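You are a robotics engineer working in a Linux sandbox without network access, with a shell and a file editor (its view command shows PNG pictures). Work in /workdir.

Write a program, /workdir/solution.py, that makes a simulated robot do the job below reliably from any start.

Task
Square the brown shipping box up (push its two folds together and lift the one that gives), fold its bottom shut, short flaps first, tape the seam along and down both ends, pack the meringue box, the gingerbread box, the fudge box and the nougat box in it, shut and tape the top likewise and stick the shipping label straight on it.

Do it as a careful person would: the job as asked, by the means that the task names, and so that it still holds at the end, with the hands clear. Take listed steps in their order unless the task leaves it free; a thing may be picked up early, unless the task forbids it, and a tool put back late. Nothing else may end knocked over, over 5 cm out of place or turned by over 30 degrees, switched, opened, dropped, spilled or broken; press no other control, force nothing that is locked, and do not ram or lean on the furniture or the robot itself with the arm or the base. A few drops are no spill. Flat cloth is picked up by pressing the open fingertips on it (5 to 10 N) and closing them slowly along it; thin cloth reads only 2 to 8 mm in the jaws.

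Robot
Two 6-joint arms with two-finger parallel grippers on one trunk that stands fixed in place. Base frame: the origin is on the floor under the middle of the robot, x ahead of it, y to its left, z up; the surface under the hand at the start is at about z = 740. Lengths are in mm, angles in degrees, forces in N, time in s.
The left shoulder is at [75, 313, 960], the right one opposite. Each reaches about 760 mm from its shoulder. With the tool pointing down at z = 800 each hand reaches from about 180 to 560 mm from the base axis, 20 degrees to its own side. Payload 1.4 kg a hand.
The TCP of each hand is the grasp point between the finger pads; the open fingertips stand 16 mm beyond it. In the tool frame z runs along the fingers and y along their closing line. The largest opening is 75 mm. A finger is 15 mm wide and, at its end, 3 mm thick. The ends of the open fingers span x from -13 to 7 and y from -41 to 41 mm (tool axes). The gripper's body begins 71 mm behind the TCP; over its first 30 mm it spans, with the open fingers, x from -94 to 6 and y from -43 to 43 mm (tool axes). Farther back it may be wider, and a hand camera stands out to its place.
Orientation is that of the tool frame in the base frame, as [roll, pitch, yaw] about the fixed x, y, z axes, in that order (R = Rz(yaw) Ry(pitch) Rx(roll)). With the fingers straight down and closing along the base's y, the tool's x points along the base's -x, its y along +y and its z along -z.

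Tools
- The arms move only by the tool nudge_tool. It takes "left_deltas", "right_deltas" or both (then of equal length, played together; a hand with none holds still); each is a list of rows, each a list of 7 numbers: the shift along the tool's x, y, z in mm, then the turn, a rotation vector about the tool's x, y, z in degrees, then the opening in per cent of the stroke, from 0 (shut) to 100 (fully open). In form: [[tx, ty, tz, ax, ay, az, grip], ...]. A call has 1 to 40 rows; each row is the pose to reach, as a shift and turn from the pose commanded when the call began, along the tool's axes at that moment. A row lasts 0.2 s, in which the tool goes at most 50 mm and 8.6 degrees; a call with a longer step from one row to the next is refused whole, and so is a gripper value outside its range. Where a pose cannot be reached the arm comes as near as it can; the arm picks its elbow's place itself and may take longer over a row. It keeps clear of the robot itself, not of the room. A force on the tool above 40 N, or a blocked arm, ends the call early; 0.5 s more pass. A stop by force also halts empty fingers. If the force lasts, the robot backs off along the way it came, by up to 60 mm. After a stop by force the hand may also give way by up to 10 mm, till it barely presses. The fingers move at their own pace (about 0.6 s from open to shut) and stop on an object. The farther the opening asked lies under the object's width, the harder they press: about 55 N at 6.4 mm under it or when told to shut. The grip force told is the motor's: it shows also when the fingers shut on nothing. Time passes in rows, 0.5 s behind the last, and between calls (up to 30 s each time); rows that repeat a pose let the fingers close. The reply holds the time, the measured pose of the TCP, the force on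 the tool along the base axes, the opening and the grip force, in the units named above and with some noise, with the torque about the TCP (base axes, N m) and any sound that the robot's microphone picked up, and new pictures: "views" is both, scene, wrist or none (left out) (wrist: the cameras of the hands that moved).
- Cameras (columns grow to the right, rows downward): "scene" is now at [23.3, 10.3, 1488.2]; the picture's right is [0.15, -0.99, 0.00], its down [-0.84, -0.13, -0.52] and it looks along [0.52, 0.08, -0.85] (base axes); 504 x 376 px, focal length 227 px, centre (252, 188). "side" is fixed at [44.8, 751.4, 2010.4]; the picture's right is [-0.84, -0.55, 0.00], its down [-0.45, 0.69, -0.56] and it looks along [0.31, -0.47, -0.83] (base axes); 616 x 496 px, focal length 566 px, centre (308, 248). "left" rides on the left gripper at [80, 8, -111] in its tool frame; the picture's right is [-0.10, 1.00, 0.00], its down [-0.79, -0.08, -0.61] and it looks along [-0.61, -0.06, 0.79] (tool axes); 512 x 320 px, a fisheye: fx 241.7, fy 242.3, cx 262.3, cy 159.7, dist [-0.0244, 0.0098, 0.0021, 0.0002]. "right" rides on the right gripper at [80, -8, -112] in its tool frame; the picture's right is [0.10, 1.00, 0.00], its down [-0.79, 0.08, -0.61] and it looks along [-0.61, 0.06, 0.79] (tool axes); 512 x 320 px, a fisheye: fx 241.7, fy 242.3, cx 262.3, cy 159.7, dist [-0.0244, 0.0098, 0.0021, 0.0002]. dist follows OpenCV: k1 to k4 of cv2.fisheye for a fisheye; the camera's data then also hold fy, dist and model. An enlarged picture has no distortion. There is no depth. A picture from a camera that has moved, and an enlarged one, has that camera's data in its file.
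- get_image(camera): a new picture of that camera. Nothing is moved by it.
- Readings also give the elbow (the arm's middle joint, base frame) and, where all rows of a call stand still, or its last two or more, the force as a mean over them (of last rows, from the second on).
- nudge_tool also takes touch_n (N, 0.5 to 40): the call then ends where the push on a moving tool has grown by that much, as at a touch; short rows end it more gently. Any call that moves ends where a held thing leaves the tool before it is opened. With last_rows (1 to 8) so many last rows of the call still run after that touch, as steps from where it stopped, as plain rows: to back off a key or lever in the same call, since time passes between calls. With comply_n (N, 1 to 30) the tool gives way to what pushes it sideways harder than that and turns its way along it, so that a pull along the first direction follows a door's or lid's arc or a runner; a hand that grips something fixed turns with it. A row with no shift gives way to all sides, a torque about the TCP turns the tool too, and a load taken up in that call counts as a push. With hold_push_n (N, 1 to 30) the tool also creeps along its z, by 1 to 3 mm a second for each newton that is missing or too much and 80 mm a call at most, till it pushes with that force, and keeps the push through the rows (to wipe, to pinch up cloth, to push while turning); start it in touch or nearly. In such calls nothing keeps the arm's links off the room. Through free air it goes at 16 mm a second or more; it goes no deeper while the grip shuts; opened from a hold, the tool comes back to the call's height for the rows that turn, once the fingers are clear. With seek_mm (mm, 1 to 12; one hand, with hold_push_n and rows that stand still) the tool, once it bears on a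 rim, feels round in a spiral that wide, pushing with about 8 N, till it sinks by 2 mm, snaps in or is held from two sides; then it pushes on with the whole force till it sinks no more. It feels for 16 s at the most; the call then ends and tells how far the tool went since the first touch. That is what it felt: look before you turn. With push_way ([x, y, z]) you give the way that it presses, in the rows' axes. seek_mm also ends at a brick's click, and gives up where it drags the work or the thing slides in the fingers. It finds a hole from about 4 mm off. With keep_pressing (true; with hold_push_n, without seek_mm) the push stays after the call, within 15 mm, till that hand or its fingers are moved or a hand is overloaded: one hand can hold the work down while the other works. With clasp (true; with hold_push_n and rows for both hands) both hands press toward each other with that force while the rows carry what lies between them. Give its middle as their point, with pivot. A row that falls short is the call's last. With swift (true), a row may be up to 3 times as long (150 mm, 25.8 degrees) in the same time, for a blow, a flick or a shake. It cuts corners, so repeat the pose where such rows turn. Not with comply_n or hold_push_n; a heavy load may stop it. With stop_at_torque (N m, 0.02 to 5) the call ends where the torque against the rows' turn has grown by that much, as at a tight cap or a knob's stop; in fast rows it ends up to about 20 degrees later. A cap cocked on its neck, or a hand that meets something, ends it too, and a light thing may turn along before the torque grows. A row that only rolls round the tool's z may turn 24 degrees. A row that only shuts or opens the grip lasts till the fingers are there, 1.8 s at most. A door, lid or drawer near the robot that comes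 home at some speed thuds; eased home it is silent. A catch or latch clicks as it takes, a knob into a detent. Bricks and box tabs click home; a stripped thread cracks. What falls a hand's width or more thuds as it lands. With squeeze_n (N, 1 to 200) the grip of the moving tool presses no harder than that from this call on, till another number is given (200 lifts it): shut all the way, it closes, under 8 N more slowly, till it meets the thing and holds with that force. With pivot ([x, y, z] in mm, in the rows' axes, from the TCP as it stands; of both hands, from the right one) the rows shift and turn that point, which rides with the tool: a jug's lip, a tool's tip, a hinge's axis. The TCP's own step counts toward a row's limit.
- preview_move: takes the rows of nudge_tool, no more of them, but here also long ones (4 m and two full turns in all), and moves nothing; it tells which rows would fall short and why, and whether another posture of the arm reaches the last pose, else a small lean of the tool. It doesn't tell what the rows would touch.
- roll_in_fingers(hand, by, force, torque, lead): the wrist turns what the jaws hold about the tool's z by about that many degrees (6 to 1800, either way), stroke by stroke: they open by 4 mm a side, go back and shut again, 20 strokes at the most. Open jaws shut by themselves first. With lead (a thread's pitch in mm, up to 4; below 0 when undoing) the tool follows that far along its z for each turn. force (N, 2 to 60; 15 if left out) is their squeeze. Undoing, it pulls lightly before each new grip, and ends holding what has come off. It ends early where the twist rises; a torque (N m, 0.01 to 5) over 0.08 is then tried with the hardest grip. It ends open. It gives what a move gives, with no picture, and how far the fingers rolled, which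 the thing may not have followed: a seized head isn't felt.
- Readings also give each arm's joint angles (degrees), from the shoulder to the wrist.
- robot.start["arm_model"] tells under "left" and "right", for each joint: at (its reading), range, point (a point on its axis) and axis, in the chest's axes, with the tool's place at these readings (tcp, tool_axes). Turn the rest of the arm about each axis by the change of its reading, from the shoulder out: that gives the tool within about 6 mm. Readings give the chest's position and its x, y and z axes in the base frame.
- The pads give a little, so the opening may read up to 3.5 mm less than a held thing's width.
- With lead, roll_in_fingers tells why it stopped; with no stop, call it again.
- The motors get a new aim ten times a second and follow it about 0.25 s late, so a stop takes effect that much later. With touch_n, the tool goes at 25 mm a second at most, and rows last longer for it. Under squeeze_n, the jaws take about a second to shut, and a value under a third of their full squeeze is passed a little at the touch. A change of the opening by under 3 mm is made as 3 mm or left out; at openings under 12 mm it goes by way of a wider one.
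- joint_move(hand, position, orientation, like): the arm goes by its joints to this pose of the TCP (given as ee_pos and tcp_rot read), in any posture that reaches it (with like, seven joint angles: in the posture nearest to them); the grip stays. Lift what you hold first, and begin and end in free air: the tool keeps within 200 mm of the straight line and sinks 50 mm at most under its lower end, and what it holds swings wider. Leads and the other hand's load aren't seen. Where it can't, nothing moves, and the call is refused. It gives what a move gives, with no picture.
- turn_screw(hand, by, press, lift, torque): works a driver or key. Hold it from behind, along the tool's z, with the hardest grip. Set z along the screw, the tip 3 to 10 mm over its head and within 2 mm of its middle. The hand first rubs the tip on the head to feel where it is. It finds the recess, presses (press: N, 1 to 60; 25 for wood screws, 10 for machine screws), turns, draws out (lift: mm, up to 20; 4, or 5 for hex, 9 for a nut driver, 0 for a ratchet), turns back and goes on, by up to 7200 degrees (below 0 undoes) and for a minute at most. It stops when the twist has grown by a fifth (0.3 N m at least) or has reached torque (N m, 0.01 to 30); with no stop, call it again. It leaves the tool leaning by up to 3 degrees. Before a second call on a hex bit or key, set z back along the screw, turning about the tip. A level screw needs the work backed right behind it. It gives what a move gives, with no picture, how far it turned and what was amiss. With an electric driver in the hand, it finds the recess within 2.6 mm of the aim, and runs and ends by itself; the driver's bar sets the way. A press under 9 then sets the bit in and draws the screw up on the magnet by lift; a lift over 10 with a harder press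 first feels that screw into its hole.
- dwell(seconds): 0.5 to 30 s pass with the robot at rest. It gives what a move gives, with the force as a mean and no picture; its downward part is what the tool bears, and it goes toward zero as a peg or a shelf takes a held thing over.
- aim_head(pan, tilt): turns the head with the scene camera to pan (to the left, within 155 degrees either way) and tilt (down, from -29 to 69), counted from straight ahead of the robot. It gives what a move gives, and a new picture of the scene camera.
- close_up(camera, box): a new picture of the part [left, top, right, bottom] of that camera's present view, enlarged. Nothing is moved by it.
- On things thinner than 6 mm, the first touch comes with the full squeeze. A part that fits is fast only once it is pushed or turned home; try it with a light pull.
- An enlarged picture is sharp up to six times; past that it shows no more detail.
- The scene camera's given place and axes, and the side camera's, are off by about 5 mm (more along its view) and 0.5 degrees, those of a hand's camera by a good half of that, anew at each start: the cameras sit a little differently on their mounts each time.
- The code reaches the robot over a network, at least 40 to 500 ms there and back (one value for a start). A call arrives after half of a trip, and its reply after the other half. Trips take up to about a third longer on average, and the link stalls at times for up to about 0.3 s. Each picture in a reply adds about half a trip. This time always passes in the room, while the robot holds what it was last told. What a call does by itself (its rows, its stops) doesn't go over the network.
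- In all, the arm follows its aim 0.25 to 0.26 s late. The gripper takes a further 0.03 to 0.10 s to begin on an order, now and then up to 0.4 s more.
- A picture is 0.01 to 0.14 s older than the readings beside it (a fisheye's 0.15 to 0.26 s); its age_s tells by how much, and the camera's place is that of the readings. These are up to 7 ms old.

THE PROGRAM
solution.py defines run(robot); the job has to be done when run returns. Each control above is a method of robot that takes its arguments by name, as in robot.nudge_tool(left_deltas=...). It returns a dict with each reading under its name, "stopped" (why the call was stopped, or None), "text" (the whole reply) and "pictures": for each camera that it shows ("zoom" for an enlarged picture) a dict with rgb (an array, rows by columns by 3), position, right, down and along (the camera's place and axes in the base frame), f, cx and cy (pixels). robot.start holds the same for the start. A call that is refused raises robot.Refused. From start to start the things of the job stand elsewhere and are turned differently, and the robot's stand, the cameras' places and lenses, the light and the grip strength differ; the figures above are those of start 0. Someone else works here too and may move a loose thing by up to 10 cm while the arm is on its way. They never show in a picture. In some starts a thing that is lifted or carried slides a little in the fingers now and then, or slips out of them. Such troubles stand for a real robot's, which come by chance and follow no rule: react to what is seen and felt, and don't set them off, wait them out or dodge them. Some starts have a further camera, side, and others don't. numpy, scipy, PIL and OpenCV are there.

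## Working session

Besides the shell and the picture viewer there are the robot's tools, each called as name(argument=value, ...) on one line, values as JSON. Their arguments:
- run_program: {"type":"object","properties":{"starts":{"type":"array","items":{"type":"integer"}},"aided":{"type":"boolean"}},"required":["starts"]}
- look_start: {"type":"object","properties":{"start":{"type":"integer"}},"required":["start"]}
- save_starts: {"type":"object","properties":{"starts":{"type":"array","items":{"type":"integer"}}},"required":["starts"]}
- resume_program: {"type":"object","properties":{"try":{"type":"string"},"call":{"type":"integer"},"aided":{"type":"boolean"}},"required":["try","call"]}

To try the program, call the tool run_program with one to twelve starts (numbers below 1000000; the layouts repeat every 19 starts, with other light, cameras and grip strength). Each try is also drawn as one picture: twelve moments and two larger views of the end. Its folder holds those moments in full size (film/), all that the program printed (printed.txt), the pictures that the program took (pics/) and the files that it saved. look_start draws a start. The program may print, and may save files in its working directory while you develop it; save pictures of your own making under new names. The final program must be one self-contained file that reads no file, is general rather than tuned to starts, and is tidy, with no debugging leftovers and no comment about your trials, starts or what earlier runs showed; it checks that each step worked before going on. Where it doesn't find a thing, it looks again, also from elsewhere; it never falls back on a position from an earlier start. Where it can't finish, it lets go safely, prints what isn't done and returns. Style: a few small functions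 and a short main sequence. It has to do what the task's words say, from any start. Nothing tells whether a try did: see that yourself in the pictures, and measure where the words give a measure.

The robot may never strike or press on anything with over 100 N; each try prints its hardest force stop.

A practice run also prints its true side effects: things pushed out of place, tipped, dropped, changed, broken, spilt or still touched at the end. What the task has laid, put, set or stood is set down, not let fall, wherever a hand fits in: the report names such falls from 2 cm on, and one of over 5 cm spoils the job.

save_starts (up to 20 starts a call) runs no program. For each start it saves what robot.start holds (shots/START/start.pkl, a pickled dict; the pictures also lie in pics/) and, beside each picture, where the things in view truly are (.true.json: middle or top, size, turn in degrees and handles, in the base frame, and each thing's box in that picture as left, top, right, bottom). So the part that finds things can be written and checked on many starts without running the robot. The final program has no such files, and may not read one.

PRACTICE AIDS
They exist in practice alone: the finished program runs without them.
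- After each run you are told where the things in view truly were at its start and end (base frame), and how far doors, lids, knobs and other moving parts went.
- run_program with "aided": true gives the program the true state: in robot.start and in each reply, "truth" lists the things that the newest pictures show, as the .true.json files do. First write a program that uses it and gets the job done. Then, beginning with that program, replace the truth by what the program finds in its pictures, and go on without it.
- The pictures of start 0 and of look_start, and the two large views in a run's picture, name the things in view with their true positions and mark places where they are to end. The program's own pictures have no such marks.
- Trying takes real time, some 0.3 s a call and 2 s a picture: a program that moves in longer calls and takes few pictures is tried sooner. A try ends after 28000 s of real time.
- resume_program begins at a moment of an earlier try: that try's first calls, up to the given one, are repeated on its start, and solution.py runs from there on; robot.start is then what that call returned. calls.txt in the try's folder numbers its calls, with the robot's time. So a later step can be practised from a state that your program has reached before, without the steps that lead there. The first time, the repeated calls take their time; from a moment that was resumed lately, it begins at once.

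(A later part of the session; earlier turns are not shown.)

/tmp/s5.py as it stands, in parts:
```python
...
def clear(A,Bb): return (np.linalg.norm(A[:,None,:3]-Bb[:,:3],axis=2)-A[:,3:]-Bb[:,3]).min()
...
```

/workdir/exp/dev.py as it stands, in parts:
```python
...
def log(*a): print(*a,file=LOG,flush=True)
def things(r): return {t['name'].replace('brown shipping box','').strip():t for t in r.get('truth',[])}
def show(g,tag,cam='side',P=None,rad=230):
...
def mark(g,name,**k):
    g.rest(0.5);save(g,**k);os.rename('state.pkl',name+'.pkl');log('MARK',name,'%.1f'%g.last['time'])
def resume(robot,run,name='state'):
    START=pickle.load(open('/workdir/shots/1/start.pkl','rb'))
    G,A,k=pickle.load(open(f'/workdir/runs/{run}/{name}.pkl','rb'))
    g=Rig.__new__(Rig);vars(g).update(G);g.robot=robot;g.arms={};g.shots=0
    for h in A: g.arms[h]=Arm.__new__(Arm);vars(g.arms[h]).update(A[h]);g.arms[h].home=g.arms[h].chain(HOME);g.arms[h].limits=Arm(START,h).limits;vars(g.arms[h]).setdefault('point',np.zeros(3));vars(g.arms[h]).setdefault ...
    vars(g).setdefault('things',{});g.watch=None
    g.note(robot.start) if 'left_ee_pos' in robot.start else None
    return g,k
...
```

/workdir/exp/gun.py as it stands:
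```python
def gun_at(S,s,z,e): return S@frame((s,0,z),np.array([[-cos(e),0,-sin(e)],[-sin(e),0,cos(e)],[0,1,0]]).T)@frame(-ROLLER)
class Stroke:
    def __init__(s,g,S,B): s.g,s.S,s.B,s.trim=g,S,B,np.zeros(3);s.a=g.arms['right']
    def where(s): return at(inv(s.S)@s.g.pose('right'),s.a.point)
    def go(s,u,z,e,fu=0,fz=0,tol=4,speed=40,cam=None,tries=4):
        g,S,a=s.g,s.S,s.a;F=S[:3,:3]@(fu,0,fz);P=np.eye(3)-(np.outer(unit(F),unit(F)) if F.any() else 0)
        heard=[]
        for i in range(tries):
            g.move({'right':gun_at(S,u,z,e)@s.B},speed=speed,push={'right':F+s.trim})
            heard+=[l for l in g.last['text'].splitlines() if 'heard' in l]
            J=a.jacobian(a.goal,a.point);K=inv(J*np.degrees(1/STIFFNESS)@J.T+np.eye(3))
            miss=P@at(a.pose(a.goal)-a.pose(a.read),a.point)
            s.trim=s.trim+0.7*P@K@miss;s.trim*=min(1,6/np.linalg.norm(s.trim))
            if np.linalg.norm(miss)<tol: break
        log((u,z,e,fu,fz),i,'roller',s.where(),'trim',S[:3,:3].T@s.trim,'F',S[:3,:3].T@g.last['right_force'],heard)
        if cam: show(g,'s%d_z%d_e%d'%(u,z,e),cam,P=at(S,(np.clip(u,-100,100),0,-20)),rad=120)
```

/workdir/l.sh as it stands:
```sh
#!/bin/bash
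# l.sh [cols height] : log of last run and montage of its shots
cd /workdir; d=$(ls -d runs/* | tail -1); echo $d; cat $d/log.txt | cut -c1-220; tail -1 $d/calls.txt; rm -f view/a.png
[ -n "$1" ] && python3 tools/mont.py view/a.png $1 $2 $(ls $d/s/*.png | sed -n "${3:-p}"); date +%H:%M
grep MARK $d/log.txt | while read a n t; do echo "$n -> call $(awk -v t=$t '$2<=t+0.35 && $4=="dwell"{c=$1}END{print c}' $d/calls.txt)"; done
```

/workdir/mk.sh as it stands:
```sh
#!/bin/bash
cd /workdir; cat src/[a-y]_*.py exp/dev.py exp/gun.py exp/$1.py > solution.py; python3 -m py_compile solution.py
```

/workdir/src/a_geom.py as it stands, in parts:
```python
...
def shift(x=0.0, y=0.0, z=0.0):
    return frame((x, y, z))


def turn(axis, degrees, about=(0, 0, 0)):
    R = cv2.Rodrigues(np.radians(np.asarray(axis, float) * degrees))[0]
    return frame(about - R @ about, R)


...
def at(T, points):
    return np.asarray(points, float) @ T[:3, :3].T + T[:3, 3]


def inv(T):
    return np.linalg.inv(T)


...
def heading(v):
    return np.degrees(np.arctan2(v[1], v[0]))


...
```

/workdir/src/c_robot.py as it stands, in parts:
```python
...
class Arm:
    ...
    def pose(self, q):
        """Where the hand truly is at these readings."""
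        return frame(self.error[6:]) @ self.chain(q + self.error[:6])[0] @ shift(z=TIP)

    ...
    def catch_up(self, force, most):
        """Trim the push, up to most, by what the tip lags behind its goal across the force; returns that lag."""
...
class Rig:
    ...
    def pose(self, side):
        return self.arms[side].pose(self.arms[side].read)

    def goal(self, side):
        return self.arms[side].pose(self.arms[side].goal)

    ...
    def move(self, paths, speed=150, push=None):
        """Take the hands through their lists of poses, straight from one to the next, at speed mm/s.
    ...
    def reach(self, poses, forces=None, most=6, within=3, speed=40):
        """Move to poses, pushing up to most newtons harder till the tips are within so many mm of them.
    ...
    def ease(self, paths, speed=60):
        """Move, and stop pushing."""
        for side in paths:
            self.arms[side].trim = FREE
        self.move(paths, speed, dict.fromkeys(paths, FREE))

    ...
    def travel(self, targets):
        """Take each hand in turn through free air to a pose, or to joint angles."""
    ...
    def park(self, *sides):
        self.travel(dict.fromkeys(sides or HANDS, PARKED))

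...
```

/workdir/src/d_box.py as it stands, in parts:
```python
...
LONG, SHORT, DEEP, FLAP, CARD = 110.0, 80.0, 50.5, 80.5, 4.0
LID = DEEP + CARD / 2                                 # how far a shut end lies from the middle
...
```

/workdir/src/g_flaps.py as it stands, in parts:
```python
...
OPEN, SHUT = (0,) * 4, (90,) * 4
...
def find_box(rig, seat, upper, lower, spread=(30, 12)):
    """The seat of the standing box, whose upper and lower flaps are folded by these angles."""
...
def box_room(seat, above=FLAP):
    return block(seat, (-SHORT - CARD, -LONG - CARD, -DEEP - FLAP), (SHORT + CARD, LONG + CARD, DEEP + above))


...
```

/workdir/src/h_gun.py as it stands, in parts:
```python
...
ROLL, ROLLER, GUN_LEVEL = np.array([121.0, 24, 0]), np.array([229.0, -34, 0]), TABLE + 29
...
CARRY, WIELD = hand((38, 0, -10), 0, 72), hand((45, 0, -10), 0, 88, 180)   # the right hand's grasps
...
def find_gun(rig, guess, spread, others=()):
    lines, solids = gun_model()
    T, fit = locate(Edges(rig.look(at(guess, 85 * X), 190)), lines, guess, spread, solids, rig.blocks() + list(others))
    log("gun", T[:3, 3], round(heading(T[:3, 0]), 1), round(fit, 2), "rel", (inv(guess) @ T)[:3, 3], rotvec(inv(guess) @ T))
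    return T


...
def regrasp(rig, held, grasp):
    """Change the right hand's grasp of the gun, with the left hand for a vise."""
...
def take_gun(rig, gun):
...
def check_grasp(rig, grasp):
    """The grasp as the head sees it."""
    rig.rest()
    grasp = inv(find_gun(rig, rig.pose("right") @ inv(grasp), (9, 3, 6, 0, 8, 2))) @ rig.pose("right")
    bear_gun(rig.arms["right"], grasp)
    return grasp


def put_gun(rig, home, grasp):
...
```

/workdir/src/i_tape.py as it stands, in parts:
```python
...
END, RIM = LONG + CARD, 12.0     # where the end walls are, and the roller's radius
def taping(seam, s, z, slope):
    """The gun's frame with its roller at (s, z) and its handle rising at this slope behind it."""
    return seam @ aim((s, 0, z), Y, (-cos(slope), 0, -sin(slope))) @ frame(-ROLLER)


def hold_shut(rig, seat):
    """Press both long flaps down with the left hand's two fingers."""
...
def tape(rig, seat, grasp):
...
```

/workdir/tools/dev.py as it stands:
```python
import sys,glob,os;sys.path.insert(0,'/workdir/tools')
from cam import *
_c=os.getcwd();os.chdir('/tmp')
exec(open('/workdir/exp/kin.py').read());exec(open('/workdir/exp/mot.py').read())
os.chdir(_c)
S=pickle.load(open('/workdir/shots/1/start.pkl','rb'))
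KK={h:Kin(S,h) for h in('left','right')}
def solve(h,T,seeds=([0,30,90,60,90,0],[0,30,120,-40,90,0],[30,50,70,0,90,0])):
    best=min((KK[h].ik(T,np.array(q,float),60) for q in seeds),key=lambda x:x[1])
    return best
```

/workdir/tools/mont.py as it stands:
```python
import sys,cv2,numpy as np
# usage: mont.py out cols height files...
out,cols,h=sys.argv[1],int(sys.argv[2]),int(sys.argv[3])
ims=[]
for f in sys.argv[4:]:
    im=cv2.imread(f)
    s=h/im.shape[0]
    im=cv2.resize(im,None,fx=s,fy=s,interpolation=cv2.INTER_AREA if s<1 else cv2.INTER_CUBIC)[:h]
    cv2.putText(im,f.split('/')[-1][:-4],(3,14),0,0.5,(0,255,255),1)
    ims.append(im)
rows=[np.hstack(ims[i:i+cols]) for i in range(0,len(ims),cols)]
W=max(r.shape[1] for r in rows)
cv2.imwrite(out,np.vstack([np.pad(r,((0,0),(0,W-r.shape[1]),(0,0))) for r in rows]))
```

View /workdir/view/a.png

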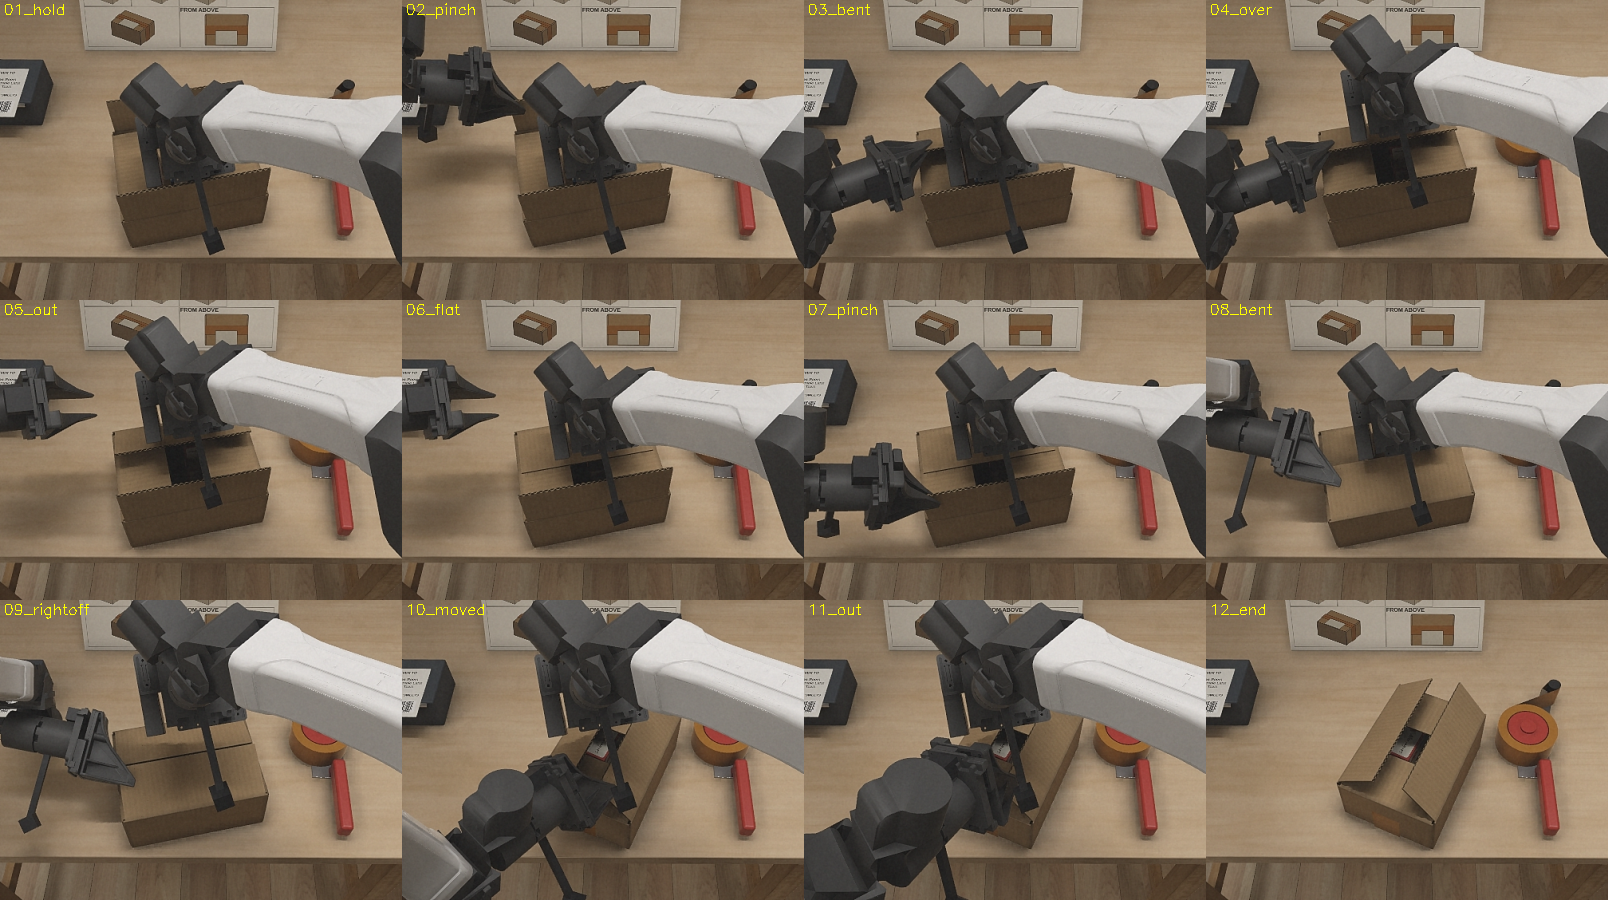

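```bash
cd /workdir && cat > exp/e43.py <<'E'
def run(robot):
    g,k=resume(robot,'080_start1','long');g.cam='scene';f=g.focus;del g.focus;g.top=1
    seat=k['seat']
    G=find_gun(g,k['home'],(30,30,0,0,0,15))
    take_gun(g,G)
    B=check_grasp(g,regrasp(g,CARRY,WIELD));g.focus=f;mark(g,'wield',seat=seat,B=B,home=k['home'])
    tape(g,seat,B);del g.focus
    B=check_grasp(g,regrasp(g,B,CARRY));put_gun(g,k['home'],B);g.park()
    seat=find_box(g,seat,SHUT,SHUT);g.things['box']=box_room(seat,CARD)
    show(g,'end','scene',P=seat[:3,3],rad=130);show(g,'endS','side',P=seat[:3,3],rad=130)
    show(g,'pr','scene',P=(580,400,815),rad=100);show(g,'prS','side',P=(580,400,815),rad=100)
    mark(g,'taped',seat=seat)
E
./mk.sh e43
```

```text
(no output)
```

resume_program(try="080_start1", call=868, aided=true)

```text
start 1: the program ran to its end; ended at 2080 s after 225 calls; force stops 0; side effects: none; picture: runs/081_start1/film.png
truly, at the start (base frame, mm): meringue box middle [409.0, 337.0, 761.0], turned -169.0 degrees; brown shipping box inside top [433.0, 180.0, 823.0], turned -90.0 degrees; gingerbread box middle [401.0, 509.0, 757.0], turned -46.0 degrees; fudge box middle [491.0, -370.0, 755.0], turned 93.0 degrees; nougat box middle [379.0, -408.0, 754.0], turned 130.0 degrees; shipping label middle [583.0, 400.0, 815.0], turned -90.0 degrees; short toadstool stem middle [448.0, -570.0, 777.0], turned -90.0 degrees; tall toadstool stem middle [498.0, -620.0, 788.0], turned -90.0 degrees; chocolate fir middle [548.0, -570.0, 795.0], turned -90.0 degrees; red tape gun middle [486.0, -204.0, 769.0], turned -2.0 degrees; short toadstool stem middle [448.0, -670.0, 777.0], turned -90.0 degrees; chocolate fir middle [548.0, -620.0, 795.0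], turned -90.0 degrees; cake pillar middle [598.0, -570.0, 801.0], turned -90.0 degrees; drying block middle [523.0, -645.0, 754.0], turned -90.0 degrees; chocolate fir middle [548.0, -670.0, 795.0], turned -90.0 degrees; cake pillar middle [598.0, -620.0, 801.0], turned -90.0 degrees
truly, at the end (base frame, mm): brown shipping box middle [413.0, -62.0, 792.0], turned 156.0 degrees; meringue box middle [508.0, 25.0, 768.0], turned 153.0 degrees; fudge box middle [370.0, 17.0, 762.0], turned -26.0 degrees; nougat box middle [398.0, 64.0, 761.0], turned -24.0 degrees; shipping label middle [583.0, 400.0, 815.0], turned -90.0 degrees; short toadstool stem middle [448.0, -570.0, 777.0], turned -90.0 degrees; short toadstool stem middle [448.0, -670.0, 777.0], turned -90.0 degrees; tall toadstool stem middle [498.0, -620.0, 788.0], turned -90.0 degrees; chocolate fir middle [548.0, -570.0, 795.0], turned -90.0 degrees; chocolate fir middle [548.0, -620.0, 795.0], turned -90.0 degrees; drying block middle [523.0, -645.0, 754.0], turned -90.0 degrees; chocolate fir middle [548.0, -670.0, 795.0], turned -90.0 degrees; cake pillar middle [598.0, -570.0, 801.0], turned -90.0 degrees; cake pillar middle [598.0, -620.0, 801.0], turned -90.0 degrees; label feeder middle [609.0, 400.0, 777.0], turned -90.0 degrees; cake pillar middle [598.0, -670.0, 801.0], turned -90.0 degrees
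truly, parts that move: brown shipping box right wall turns from 90 (shut) to 0 (open) degrees: 89.5 at the start, 89.4 to 89.5 on the way, 89.4 at the end; brown shipping box right top flap turns from 90 (shut) to 0 (open) degrees: 81.8 at the start, 81.8 to 91 on the way, 90 at the end; brown shipping box front top flap turns from 90 (shut) to 0 (open) degrees: 1.2 at the start, -0.5 to 90.3 on the way, 90 at the end; brown shipping box left top flap turns from 90 (shut) to 0 (open) degrees: 76.8 at the start, 76.8 to 92.1 on the way, 90 at the end; brown shipping box back top flap turns from 90 (shut) to 0 (open) degrees: 0.1 at the start, 0.1 to 90.3 on the way, 90.2 at the end; brown shipping box left wall turns from 90 (shut) to 0 (open) degrees: 89.5 at the start, 89.4 to 89.5 on the way, 89.4 at the end; brown shipping box front bottom flap turns from 90 (shut) to 0 (open) degrees: 89.9 at the start, 89.9 to 90 on the way, 90 at the end; brown shipping box back wall turns from 90 (shut) to 0 (open) degrees: 90.5 at the start, 90.5 to 90.6 on the way, 90.6 at the end
```

```bash
cd /workdir && ./l.sh 4 300 | cut -c1-170
```

```text
runs/081_start1
gun [ 382.6 -214.3  769. ] -2.5 0.84 rel [-3.6  5.8  0. ] [ 0.   0.  -0.7]
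[-0.3  1.5  2.3  1. ]
[2.3 5.6 0.8 1. ]
gun [ 324.1    0.7 1130.3] 3.1 0.79 rel [-5.   1.  -0.2] [ 0.   3.1 -1. ]
MARK wield 1758.3
half | btf=77 ftf=69 ltf=89 rtf=89 | in [446.0, 12.0, 748.0] 156.0 | tips [363.2  33.1 860.4] [ 631.   -71.1 1039.7]
shut | btf=90 ftf=90 ltf=90 rtf=90 | in [446.0, 12.0, 748.0] 156.0 | tips [375.1  38.  844.6] [ 631.4  -71.  1040.1]
(-140.0, -70, 97, 0, 0) [-137.5   -1.1  -68.4] trim [-0.9  0.  -2.9] L [64.9 -3.3 -1.1] []
(-127.0, -70, 97, 0, 0) [-128.7   -0.2  -74.9] trim [-0.3  1.1  2.1] L [64.5 -3.2 -0.9] []
(-126.0, -70, 97, 8, 0) [-117.7   -1.8  -71.9] trim [-0.   1.6  2.4] L [64.4 -3.9 -0.9] ['heard: rip']
(-126.0, -55, 97, 8, 0) [-116.9   -2.7  -57.5] trim [0.  2.3 2.9] L [64.4 -3.9 -0.9] ['heard: rip']
(-126.0, -40, 97, 8, 0) [-116.8   -2.7  -41. ] trim [-0.   2.8  3.2] L [64.4 -3.9 -0.9] ['heard: snap, rip']
(-126.0, -25, 97, 8, 0) [-116.9   -2.7  -22.9] trim [-0.   3.2  3.1] L [64.4 -3.9 -0.9] ['heard: rip']
(-126.0, -12, 97, 8, 0) [-116.7   -2.6  -11.2] trim [-0.   3.6  3.2] L [64.4 -3.9 -0.9] ['heard: rip']
wall1 | btf=90 ftf=90 ltf=90 rtf=90 | in [446.0, 13.0, 748.0] 156.0 | tips [376.1  39.1 844.1] [ 600.3  -55.1 1004.6]
(-126.0, -6, 97, 6, 0) [-118.4   -2.1   -6.7] trim [-0.   4.   3.4] L [64.4 -3.9 -0.9] []
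(-127.0, -6, 97, 0.01, 0) [-124.7    3.2   -5.2] trim [0.  3.4 3.1] L [64.4 -3.9 -0.9] []
(-128.0, 20, 97, 0, 0) [-124.7    2.2   25.5] trim [-0.5  0.3  0.1] L [64.4 -3.9 -0.9] []
(-99, 18, 97, 0, 0) [-97.9  -0.4  15.6] trim [-0.6  0.4  1.1] L [64.3 -4.2 -0.8] []
(-99, 12.0, 97, 0, 2) [-97.7   0.2  11.6] trim [-0.8  0.3 -0. ] L [64.3 -4.2 -0.8] []
(-99, 12.0, 97, 0, 5) [-97.9   0.5  10.3] trim [-0.8  0.2 -0. ] L [64.3 -4.2 -0.8] ['heard: rip']
(-99, 12.0, 97, 0, 8) [-97.9   0.7  10. ] trim [-0.9  0.  -0. ] L [64.3 -4.2 -0.8] []
(-85, 12.0, 92, 0, 8) [-92.7  -1.2  10.2] trim [1.1 0.  0. ] L [64.3 -4.2 -0.8] []
(-55, 12.0, 83, 0, 8) [-49.    0.9   9.1] trim [-0.6 -1.4 -0. ] L [64.1 -4.9 -0.8] []
(-20, 12.0, 72, 0, 8) [-22.5   1.7   7.8] trim [ 0.1 -2.9 -0. ] L [64.1 -4.9 -0.8] []
mid | btf=90 ftf=90 ltf=90 rtf=90 | in [446.0, 13.0, 748.0] 156.0 | tips [376.8  39.9 844.2] [ 433.5   17.7 1032.5]
(15, 12.0, 62, 0, 8) [20.9 -0.6  7.6] trim [-2.1 -4.2 -0. ] L [ 354.9 -351.4  156.2] []
(50, 12.0, 55, 0, 8) [47.2  3.3  7.3] trim [-1.6 -5.8 -0. ] L [ 355.  -351.5  156.2] []
(80, 12.0, 50, 0, 8) [83.9 -0.3  8.2] trim [-2.7 -5.3 -0. ] L [ 354.8 -352.2  157. ] []
(100, 12.0, 47, 0, 8) [98.   2.6  7. ] trim [-1.9 -5.7 -0. ] L [ 355.2 -352.4  157. ] []
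top | btf=90 ftf=90 ltf=90 rtf=90 | in [446.0, 13.0, 748.0] 156.0 | tips [ 255.6  476.7 1002. ] [ 256.6   96.4 1004.3]
press | btf=90 ftf=90 ltf=90 rtf=90 | in [446.0, 13.0, 748.0] 156.0 | tips [447.7  79.1 841.2] [ 255.9   96.7 1004.1]
(106, 12.0, 47, 0, 6) [104.7   0.9   7. ] trim [-1.8 -5.7 -0. ] L [ 16.  -69.9  -4.5] []
(106, 13.0, 47, 0, 0.01) [104.3  -1.6  16.2] trim [1.5 0.8 0. ] L [ 16.5 -69.3  -4.5] []
(134.0, 14.0, 47, 0, 0) [136.6   3.8  11.3] trim [-0.8 -2.8 -1.3] L [ 16.1 -68.8  -4.1] []
(132.0, -15, 47, 0, 0) [132.7  -0.8 -14.9] trim [-1.9 -3.1 -2.5] L [ 16.6 -68.5  -4.3] []
(126.0, -15, 47, -2, 0) [127.6  -1.3 -15.4] trim [-0.  -2.7 -2.2] L [ 16.2 -68.6  -4.3] []
(126.0, -15, 47, -5, 0) [126.8  -1.3 -15.2] trim [ 0.  -2.3 -1.9] L [ 16.2 -68.3  -4.1] []
(126.0, -15, 47, -8, 0) [124.4  -0.5 -15.2] trim [ 0.  -2.2 -1.8] L [ 16.1 -69.1  -4.1] ['heard: snap, rip']
wall2 | btf=90 ftf=90 ltf=90 rtf=90 | in [446.0, 13.0, 748.0] 156.0 | tips [447.   78.5 840.9] [234.7 108.1 983.2]
(126.0, -30, 47, -8, 0) [124.5  -0.9 -26.2] trim [-0.  -2.6 -2.3] L [ 16.1 -69.1  -4.1] ['heard: rip']
(126.0, -45, 47, -8, 0) [125.   -1.9 -42.6] trim [ 0.  -2.5 -2.4] L [ 16.1 -68.9  -3.9] []
(126.0, -66, 47, -8, 0) [124.7  -2.2 -62.9] trim [-0.  -2.5 -2.9] L [ 16.  -68.9  -4.6] []
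down | btf=90 ftf=90 ltf=90 rtf=90 | in [446.0, 12.0, 748.0] 156.0 | tips [447.1  78.3 840.4] [234.7 109.4 935.4]
(126.0, -66, 53, -6, 0) [127.   -2.2 -63.7] trim [ 0.  -2.4 -3. ] L [ 16.  -68.9  -4.6] ['heard: snap']
(126.0, -66, 59, -6, 0) [128.7  -6.1 -57.9] trim [-0.  -2.2 -5. ] L [ 15.6 -68.7  -4.4] []
(156.0, -66, 60, 0, 0) [159.6   9.2 -74.3] trim [-1.8 -4.7 -3.2] L [ 16.  -68.3  -4.1] []
(156.0, 40, 60, 0, 0) [156.3  -0.5  39.3] trim [-1.8 -4.5 -3. ] L [ 16.5 -68.2  -4.5] []
off | btf=90 ftf=90 ltf=90 rtf=90 | in [447.0, 12.0, 748.0] 156.0 | tips [256.9 474.  998.6] [ 240.3  103.1 1054.7]
route right 7 (0, 23) 13.985650114549799 111.3452060416488
[ 1.4  0.7 -0.3  1. ]
[-0.7 -4.1  1.   1. ]
gun [ 329.8    0.7 1130.5] 0.5 0.76 rel [-2.  -0.7  0.5] [-0.  -0.1 -0.6]
box 90 [433.8   8.9 792.5] 65.6 0.56
box 86 [437.1   7.2 792.5] 65.6 0.45
box 94 [437.7   6.8 792.5] 65.6 0.47
end |  | in [447.0, 12.0, 748.0] 156.0 | tips [ 254.1  475.  1002.1] [ 249.4 -494.3  990.6]
endS |  | in [447.0, 12.0, 748.0] 156.0 | tips [ 254.1  475.  1002.1] [ 249.4 -494.3  990.6]
pr |  | in [447.0, 12.0, 748.0] 156.0 | tips [ 254.1  475.  1002.1] [ 249.4 -494.3  990.6]
prS |  | in [447.0, 12.0, 748.0] 156.0 | tips [ 254.1  475.  1002.1] [ 249.4 -494.3  990.6]
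MARK taped 2079.7
1093 2079.7 s dwell
13:05
wield -> call 921
taped -> call 1093
```

View /workdir/view/a.png

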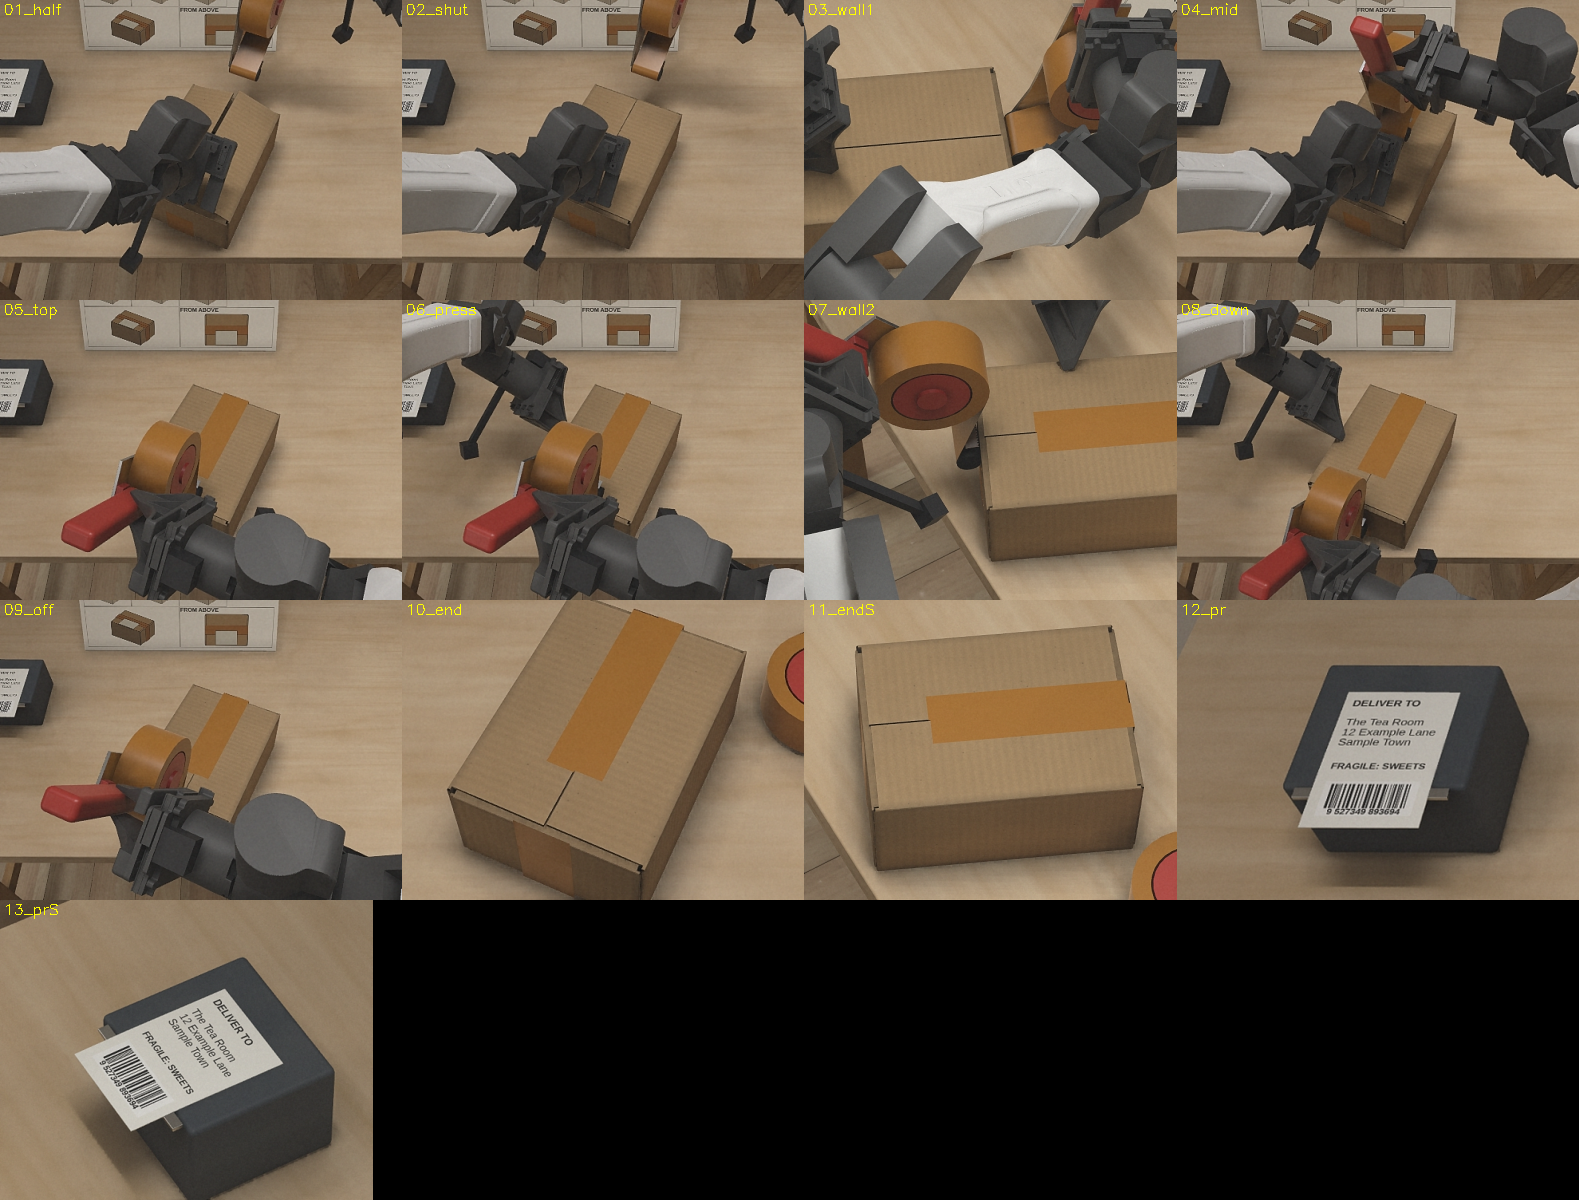

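```bash
cd /workdir; sed -n '/MARK long/,$p' runs/076_start1/log.txt | cut -c1-150; ls runs/081_start1 runs/081_start1/pics | head -50; sed -n '925,935p' runs/081_start1/calls.txt; cat runs/081_start1/printed.txt | head
```

```text
MARK long 558.8
gun [ 386.  -220.2  769. ] -1.8 0.83 rel [ 1.  -0.2  0. ] [ 0.   0.  -1.8]
[2.  2.  0.7 1. ]
[1.7 5.2 0.5 1. ]
gun [ 323.8    0.7 1130.8] 1.7 0.79 rel [-6.4  2.2 -1. ] [-0.   1.7 -0.5]
MARK wield 668.3
half | bbf=77 bw=90 fbf=71 ftf=1 lbf=89 lw=90 rbf=89 | in [455.0, 18.0, 916.0] -24.0 | box [423.0, -57.0, 871.0] 90 | tips [372.   38.1 938.3] [ 641.2
shut | bbf=90 bw=90 fbf=90 lbf=90 lw=90 rbf=90 | in [455.0, 18.0, 916.0] -24.0 | box [423.0, -57.0, 871.0] 90 | tips [372.7  41.2 923.2] [ 641.5  -65.
(-140.0, -70, 97, 0, 0) [-140.6   -0.9  -70.7] trim [0.2 0.9 2.2] L [75.2  2.1 -3.2] []
(-127.0, -70, 97, 0, 0) [-126.9   -0.4  -68.8] trim [0.2 0.9 2.1] L [74.8  2.2 -3. ] []
(-126.0, -70, 97, 8, 0) [-120.4   -0.7  -68.7] trim [0. 1. 2.] L [75.2  2.1 -3.2] []
(-126.0, -55, 97, 8, 0) [-119.9   -0.7  -57.5] trim [0.  1.4 2.8] L [75.2  2.1 -3.2] []
(-126.0, -40, 97, 8, 0) [-120.    -0.7  -41.4] trim [0.  1.6 3. ] L [75.2  2.  -3.2] ['heard: rip']
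(-126.0, -25, 97, 8, 0) [-120.5   -0.7  -24.9] trim [-0.   1.7  3. ] L [75.2  2.  -3.2] ['heard: rip']
(-126.0, -12, 97, 8, 0) [-120.6   -0.8  -11.6] trim [-0.   1.9  3. ] L [75.2  2.  -3.2] ['heard: rip']
wall1 | bbf=90 bw=90 fbf=90 lbf=90 lw=90 rbf=90 | in [456.0, 19.0, 916.0] -24.0 | box [423.0, -56.0, 871.0] 90 | tips [373.4  41.7 922.8] [ 609.2  -49
(-126.0, -6, 97, 6, 0) [-121.5   -1.2   -8.1] trim [0.  2.2 3.3] L [74.8  2.1 -3. ] []
(-127.0, -6, 97, 0.01, 0) [-127.4    0.5   -4.9] trim [-0.   2.1  3.2] L [74.8  2.1 -3. ] []
(-128.0, 20, 97, 0, 0) [-129.4    0.9   24.5] trim [0.3 1.3 1.5] L [74.5  2.2 -2.7] []
(-99, 18, 97, 0, 0) [-97.8   0.4  18.3] trim [-0.2  0.6  1.3] L [75.   2.4 -3.4] []
(-99, 12.0, 97, 0, 2) [-100.1   -0.7    9.8] trim [-0.3  0.5  0. ] L [74.9  1.6 -3.4] []
(-99, 12.0, 97, 0, 5) [-100.4   -0.4    9.2] trim [-0.2  0.5  0. ] L [74.5  1.7 -3.2] ['heard: rip']
(-99, 12.0, 97, 0, 8) [-99.7   0.1   7.4] trim [-0.2  0.5  0. ] L [74.5  1.7 -3.2] []
(-85, 12.0, 92, 0, 8) [-92.6  -1.5   7.8] trim [1.9 0.7 0. ] L [74.5  1.7 -3.2] []
(-55, 12.0, 83, 0, 8) [-45.6  -0.2   7.3] trim [-0.4  0.1 -0. ] L [74.1  1.8 -2.9] []
(-20, 12.0, 72, 0, 8) [-24.9   1.    5.8] trim [ 1.5 -0.7  0. ] L [74.1  1.8 -2.9] []
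mid | bbf=90 bw=91 fbf=90 lbf=90 lw=89 rbf=90 | in [457.0, 19.0, 916.0] -24.0 | box [424.0, -56.0, 871.0] 90 | tips [374.5  41.5 923.1] [ 444.2   21.8
(15, 12.0, 62, 0, 8) [22.  -0.7  6.9] trim [-1.6 -1.9 -0. ] L [ 357.  -348.3   73.9] []
(50, 12.0, 55, 0, 8) [44.8  2.6  6.4] trim [ 0.2 -2.7 -0. ] L [ 357.  -349.2   74.3] []
(80, 12.0, 50, 0, 8) [84.3 -1.2  7.4] trim [-2.6 -3.3 -0. ] L [ 356.9 -349.6   74.7] []
(100, 12.0, 47, 0, 8) [97.2  4.8  5.7] trim [-2.  -5.7 -0. ] L [ 357.2 -350.2   74.7] []
top | bbf=90 bw=91 fbf=90 lbf=90 lw=89 rbf=90 | in [456.0, 18.0, 916.0] -24.0 | box [424.0, -56.0, 871.0] 90 | tips [ 256.8  477.6 1000.7] [ 265.5   9
press | bbf=90 btf=1 bw=91 fbf=90 lbf=90 lw=89 rbf=90 rw=89 | in [456.0, 18.0, 916.0] -24.0 | box [424.0, -57.0, 871.0] 90 | tips [449.6  84.  919.3] 
MARK press 819.8
(106, 12.0, 47, 0, 6) [106.7   1.2   6.7] trim [-2.1 -5.6 -0. ] L [ 22.5 -67.3  -6.7] []
(106, 13.0, 47, 0, 0.01) [105.7  -3.6  21.4] trim [0.9 1.1 0. ] L [ 22.4 -67.   -5.7] []
(134.0, 14.0, 47, 0, 0) [136.3   3.1  14. ] trim [-1.7 -3.1 -2.2] L [ 22.  -67.1  -5.7] []
(132.0, -15, 47, 0, 0) [133.6  -2.6 -15.5] trim [-2.  -1.8 -1.4] L [ 22.4 -67.   -6.2] []
(126.0, -15, 47, -2, 0) [123.4  -0.9 -14.7] trim [-0.  -1.6 -1.4] L [ 22.4 -67.   -6.2] []
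(126.0, -15, 47, -5, 0) [122.6  -0.7 -14.7] trim [ 0.  -1.5 -1.3] L [ 22.  -67.1  -6.2] []
(126.0, -15, 47, -8, 0) [121.2  -0.6 -14. ] trim [-0.  -1.5 -1.3] L [ 22.  -66.9  -6. ] ['heard: rip']
wall2 | bbf=90 btf=1 bw=91 fbf=90 lbf=90 lw=89 rbf=90 rw=89 | in [456.0, 18.0, 916.0] -24.0 | box [424.0, -57.0, 871.0] 90 | tips [449.8  83.4 920. ] 
(126.0, -30, 47, -8, 0) [120.1  -1.  -26.2] trim [-0.  -2.8 -2.9] L [ 22.  -66.9  -6. ] []
(126.0, -45, 47, -8, 0) [121.1   1.9 -45.1] trim [-0.  -3.2 -3.2] L [ 21.7 -66.9  -6. ] ['heard: rip']
(126.0, -60, 47, -8, 0) [121.1   1.9 -60. ] trim [-0.  -3.8 -3.5] L [ 21.7 -66.9  -6. ] []
down | bbf=90 btf=1 bw=90 fbf=90 lbf=90 lw=90 rbf=90 rw=90 | in [457.0, 18.0, 916.0] -24.0 | box [424.0, -57.0, 871.0] 90 | tips [450.2  83.3 920. ] [
(126.0, -60, 52, -6, 0) [122.4   1.  -61.4] trim [ 0.  -3.8 -3.4] L [ 21.7 -66.9  -6. ] ['heard: snap']
e52 | bbf=90 btf=1 bw=90 fbf=90 lbf=90 lw=90 rbf=90 rw=90 | in [457.0, 18.0, 916.0] -23.0 | box [424.0, -57.0, 871.0] 90 | tips [450.2  83.3 920. ] [ 
(126.0, -60, 57, -6, 0) [124.9  -0.6 -60. ] trim [ 0.  -3.6 -3.3] L [ 21.6 -67.7  -6. ] []
e57 | bbf=90 btf=1 bw=90 fbf=90 lbf=90 lw=90 rbf=90 rw=90 | in [457.0, 18.0, 916.0] -23.0 | box [424.0, -57.0, 871.0] 90 | tips [450.5  84.  920. ] [ 
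(126.0, -60, 62, -6, 0) [125.1  -5.8 -54.1] trim [ 0.  -1.4 -3.2] L [ 21.2 -67.7  -6. ] []
e62 | bbf=90 btf=1 bw=90 fbf=90 lbf=90 lw=90 rbf=90 rw=90 | in [457.0, 18.0, 916.0] -23.0 | box [425.0, -57.0, 871.0] 90 | tips [450.9  83.9 920. ] [ 
(126.0, -60, 67, -6, 0) [126.6  -6.7 -51.4] trim [-0.   0.  -4.5] L [ 21.2 -67.5  -5.8] []
e67 | bbf=90 btf=1 bw=90 fbf=90 lbf=90 lw=90 rbf=90 rw=90 | in [458.0, 18.0, 916.0] -23.0 | box [425.0, -57.0, 871.0] 90 | tips [450.8  83.7 920.2] [ 
(156.0, -60, 60, 0, 0) [156.9   7.4 -73.6] trim [-0.9 -2.2 -0.1] L [ 21.6 -67.4  -6.2] []
(156.0, 40, 60, 0, 0) [152.7  -0.3  44.6] trim [-0.1 -1.3 -1.8] L [ 21.6 -67.4  -6.2] []
off | bbf=90 bw=90 fbf=90 lbf=90 lw=90 rbf=90 | in [458.0, 17.0, 916.0] -23.0 | box [425.0, -58.0, 871.0] 90 | tips [249.6 469.6 995.8] [ 247.9  106. 
route right 7 (np.float64(1.322444595997684), 24) 13.985677160359614 110.875718882124
end | bbf=90 fbf=90 lbf=90 rbf=90 rw=90 | in [458.0, 17.0, 916.0] -23.0 | box [425.0, -58.0, 871.0] 90 | tips [248.2 470.  994.9] [ 504.  -271.  1122.
endS | bbf=90 fbf=90 lbf=90 rbf=90 rw=90 | in [458.0, 17.0, 916.0] -23.0 | box [425.0, -58.0, 871.0] 90 | tips [248.2 470.  994.9] [ 504.  -271.  1122
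MARK taped 905.9
runs/081_start1:
calls.txt
film
film.png
log.txt
pics
printed.txt
s
solution.py
taped.pkl
wield.pkl

runs/081_start1/pics:
1009_zoom.json
1009_zoom.png
1014_zoom.json
1014_zoom.png
1028_zoom.json
1028_zoom.png
1054_zoom.json
1054_zoom.png
1073_zoom.json
1073_zoom.png
1083_zoom.json
1083_zoom.png
1099_zoom.json
1099_zoom.png
1104_zoom.json
1104_zoom.png
1118_zoom.json
1118_zoom.png
1154_zoom.json
1154_zoom.png
1169_zoom.json
1169_zoom.png
1170_zoom.json
1170_zoom.png
1171_zoom.json
1171_zoom.png
1172_zoom.json
1172_zoom.png
1173_zoom.json
1173_zoom.png
945_zoom.json
945_zoom.png
997_zoom.json
997_zoom.png
925 1771.0 s nudge_tool
926 1772.2 s nudge_tool
927 1773.5 s nudge_tool
928 1774.8 s nudge_tool
929 1776.9 s nudge_tool
930 1778.6 s nudge_tool
931 1779.0 s close_up
932 1780.8 s nudge_tool
933 1782.5 s nudge_tool
934 1784.1 s nudge_tool
935 1785.8 s nudge_tool
```

```bash
cd /workdir && cat > exp/e44.py <<'E'
def run(robot):
    g,k=resume(robot,'081_start1','wield');g.cam='scene';g.top=1
    seat=k['seat'];grasp=k['B'];rig=g;seam=seat@shift(z=LID)@turn(Z,90);a=g.arms['right'];H=[]
    note=g.note
    def n2(r):
        H.extend(l[7:] for l in r['text'].splitlines() if 'heard' in l);return note(r)
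    g.note=n2
    def roll(s,z,slope,ahead=0,down=0,within=4,speed=40,once=False):
        F=seam[:3,:3]@(ahead,0,-down);T=taping(seam,s,z,slope)@grasp
        if once: g.move({'right':T},speed,{'right':F+a.trim});a.catch_up(F,6)
        else: g.reach({'right':T},{'right':F},within=within,speed=speed)
        G=inv(seam)@g.pose('right')@inv(grasp)
        log((s,z,slope,ahead,down),at(G,ROLLER),'axis',np.degrees(G[[0,2],2]),'e %.0f'%heading((-G[0,0],-G[2,0])),'trim',seam[:3,:3].T@a.trim,'F',seam[:3,:3].T@g.last['right_force'],H);H.clear()
    def pic(tag): show(g,tag,'right')
    wall=END+RIM
    rig.travel({"right": taping(seam, -wall - 35, 10, 97) @ grasp});f=g.focus;del g.focus
    hold_shut(rig, seat)
    roll(-wall - 14, -70, 97, within=2)
    roll(-wall - 1, -70, 97)
    for z in (-70,-58,-46,-34,-22,-10):
        roll(-wall,z,97,11,speed=25,once=True)
        if z in(-58,-10): pic('w%d'%z)
    roll(-wall, -6, 97, 6)
    roll(-wall - 1, -6, 97, 0.01)
    roll(-wall - 2, 20, 97, within=3);pic('up')
    roll(-99, 18, 97, within=2)
    for down in (2, 6, 11): roll(-99, RIM, 97, 0, down, within=2)
    for s in range(-87,107,12):
        roll(s,RIM,round(np.interp(s,(-99,-20,50,100),(97,72,55,47))),0,11,once=True)
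        if s==-15:
            pic('mid');rig.ease({"left": [rig.goal("left"), shift(z=25) @ rig.goal("left") @ shift(z=-40)]});rig.park("left")
        if s in(57,105): pic('s%d'%s)
    roll(106, RIM + 1, 47, 0, 0.01);roll(106,45,47)
    show(g,'endS','side',P=seat[:3,3],rad=130)
E
./mk.sh e44
```

```text
(no output)
```

resume_program(try="081_start1", call=921, aided=true)

```text
start 1: the program ran to its end; ended at 1899 s after 81 calls; force stops 0; side effects: order gun is still touched; picture: runs/082_start1/film.png
truly, at the start (base frame, mm): meringue box middle [409.0, 337.0, 761.0], turned -169.0 degrees; brown shipping box inside top [433.0, 180.0, 823.0], turned -90.0 degrees; gingerbread box middle [401.0, 509.0, 757.0], turned -46.0 degrees; fudge box middle [491.0, -370.0, 755.0], turned 93.0 degrees; nougat box middle [379.0, -408.0, 754.0], turned 130.0 degrees; shipping label middle [583.0, 400.0, 815.0], turned -90.0 degrees; short toadstool stem middle [448.0, -570.0, 777.0], turned -90.0 degrees; tall toadstool stem middle [498.0, -620.0, 788.0], turned -90.0 degrees; chocolate fir middle [548.0, -570.0, 795.0], turned -90.0 degrees; red tape gun middle [486.0, -204.0, 769.0], turned -2.0 degrees; short toadstool stem middle [448.0, -670.0, 777.0], turned -90.0 degrees; chocolate fir middle [548.0, -620.0, 795.0], turned -90.0 degrees; cake pillar middle [598.0, -570.0, 801.0], turned -90.0 degrees; drying block middle [523.0, -645.0, 754.0], turned -90.0 degrees; chocolate fir middle [548.0, -670.0, 795.0], turned -90.0 degrees; cake pillar middle [598.0, -620.0, 801.0], turned -90.0 degrees
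truly, at the end (base frame, mm): brown shipping box middle [413.0, -62.0, 792.0], turned 155.0 degrees; meringue box middle [508.0, 25.0, 768.0], turned 153.0 degrees; shipping label middle [583.0, 400.0, 815.0], turned -90.0 degrees; red tape gun middle [292.0, 81.0, 1028.0], turned -27.0 degrees; brown shipping box right top flap middle [382.0, 43.0, 839.0], turned to 90.0 degrees (shut 90.0, open 0.0); brown shipping box right wall middle [345.0, 59.0, 792.0], turned to 89.5 degrees (shut 90.0, open 0.0); brown shipping box front top flap middle [430.0, -25.0, 843.0], turned to 90.2 degrees (shut 90.0, open 0.0); brown shipping box back top flap middle [463.0, 51.0, 843.0], turned to 90.3 degrees (shut 90.0, open 0.0); brown shipping box right bottom flap middle [382.0, 43.0, 745.0], turned to 89.7 degrees (shut 90.0, open 0.0); brown shipping box back wall middle [480.0, 88.0, 792.0], turned to 90.5 degrees (shut 90.0, open 0.0); brown shipping box left top flap middle [511.0, -17.0, 839.0], turned to 90.0 degrees (shut 90.0, open 0.0); brown shipping box front bottom flap middle [430.0, -25.0, 742.0], turned to 90.0 degrees (shut 90.0, open 0.0); brown shipping box left wall middle [548.0, -33.0, 792.0], turned to 89.5 degrees (shut 90.0, open 0.0); label feeder middle [609.0, 400.0, 777.0], turned -90.0 degrees
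truly, parts that move: brown shipping box front top flap turns from 90 (shut) to 0 (open) degrees: 39.9 at the start, 39.9 to 90.3 on the way, 90.2 at the end; brown shipping box left top flap turns from 90 (shut) to 0 (open) degrees: 87 at the start, 87 to 90 on the way, 90 at the end; brown shipping box front bottom flap turns from 90 (shut) to 0 (open) degrees: 90 at the start, 90 to 90 on the way, 90 at the end; brown shipping box left wall turns from 90 (shut) to 0 (open) degrees: 89.5 at the start, 89.5 to 89.5 on the way, 89.5 at the end; brown shipping box right top flap turns from 90 (shut) to 0 (open) degrees: 87.7 at the start, 87.7 to 90 on the way, 90 at the end; brown shipping box back top flap turns from 90 (shut) to 0 (open) degrees: 52.5 at the start, 52.5 to 90.3 on the way, 90.3 at the end; brown shipping box right bottom flap turns from 90 (shut) to 0 (open) degrees: 89.7 at the start, 89.7 to 89.7 on the way, 89.7 at the end; brown shipping box right wall turns from 90 (shut) to 0 (open) degrees: 89.5 at the start, 89.5 to 89.5 on the way, 89.5 at the end
```

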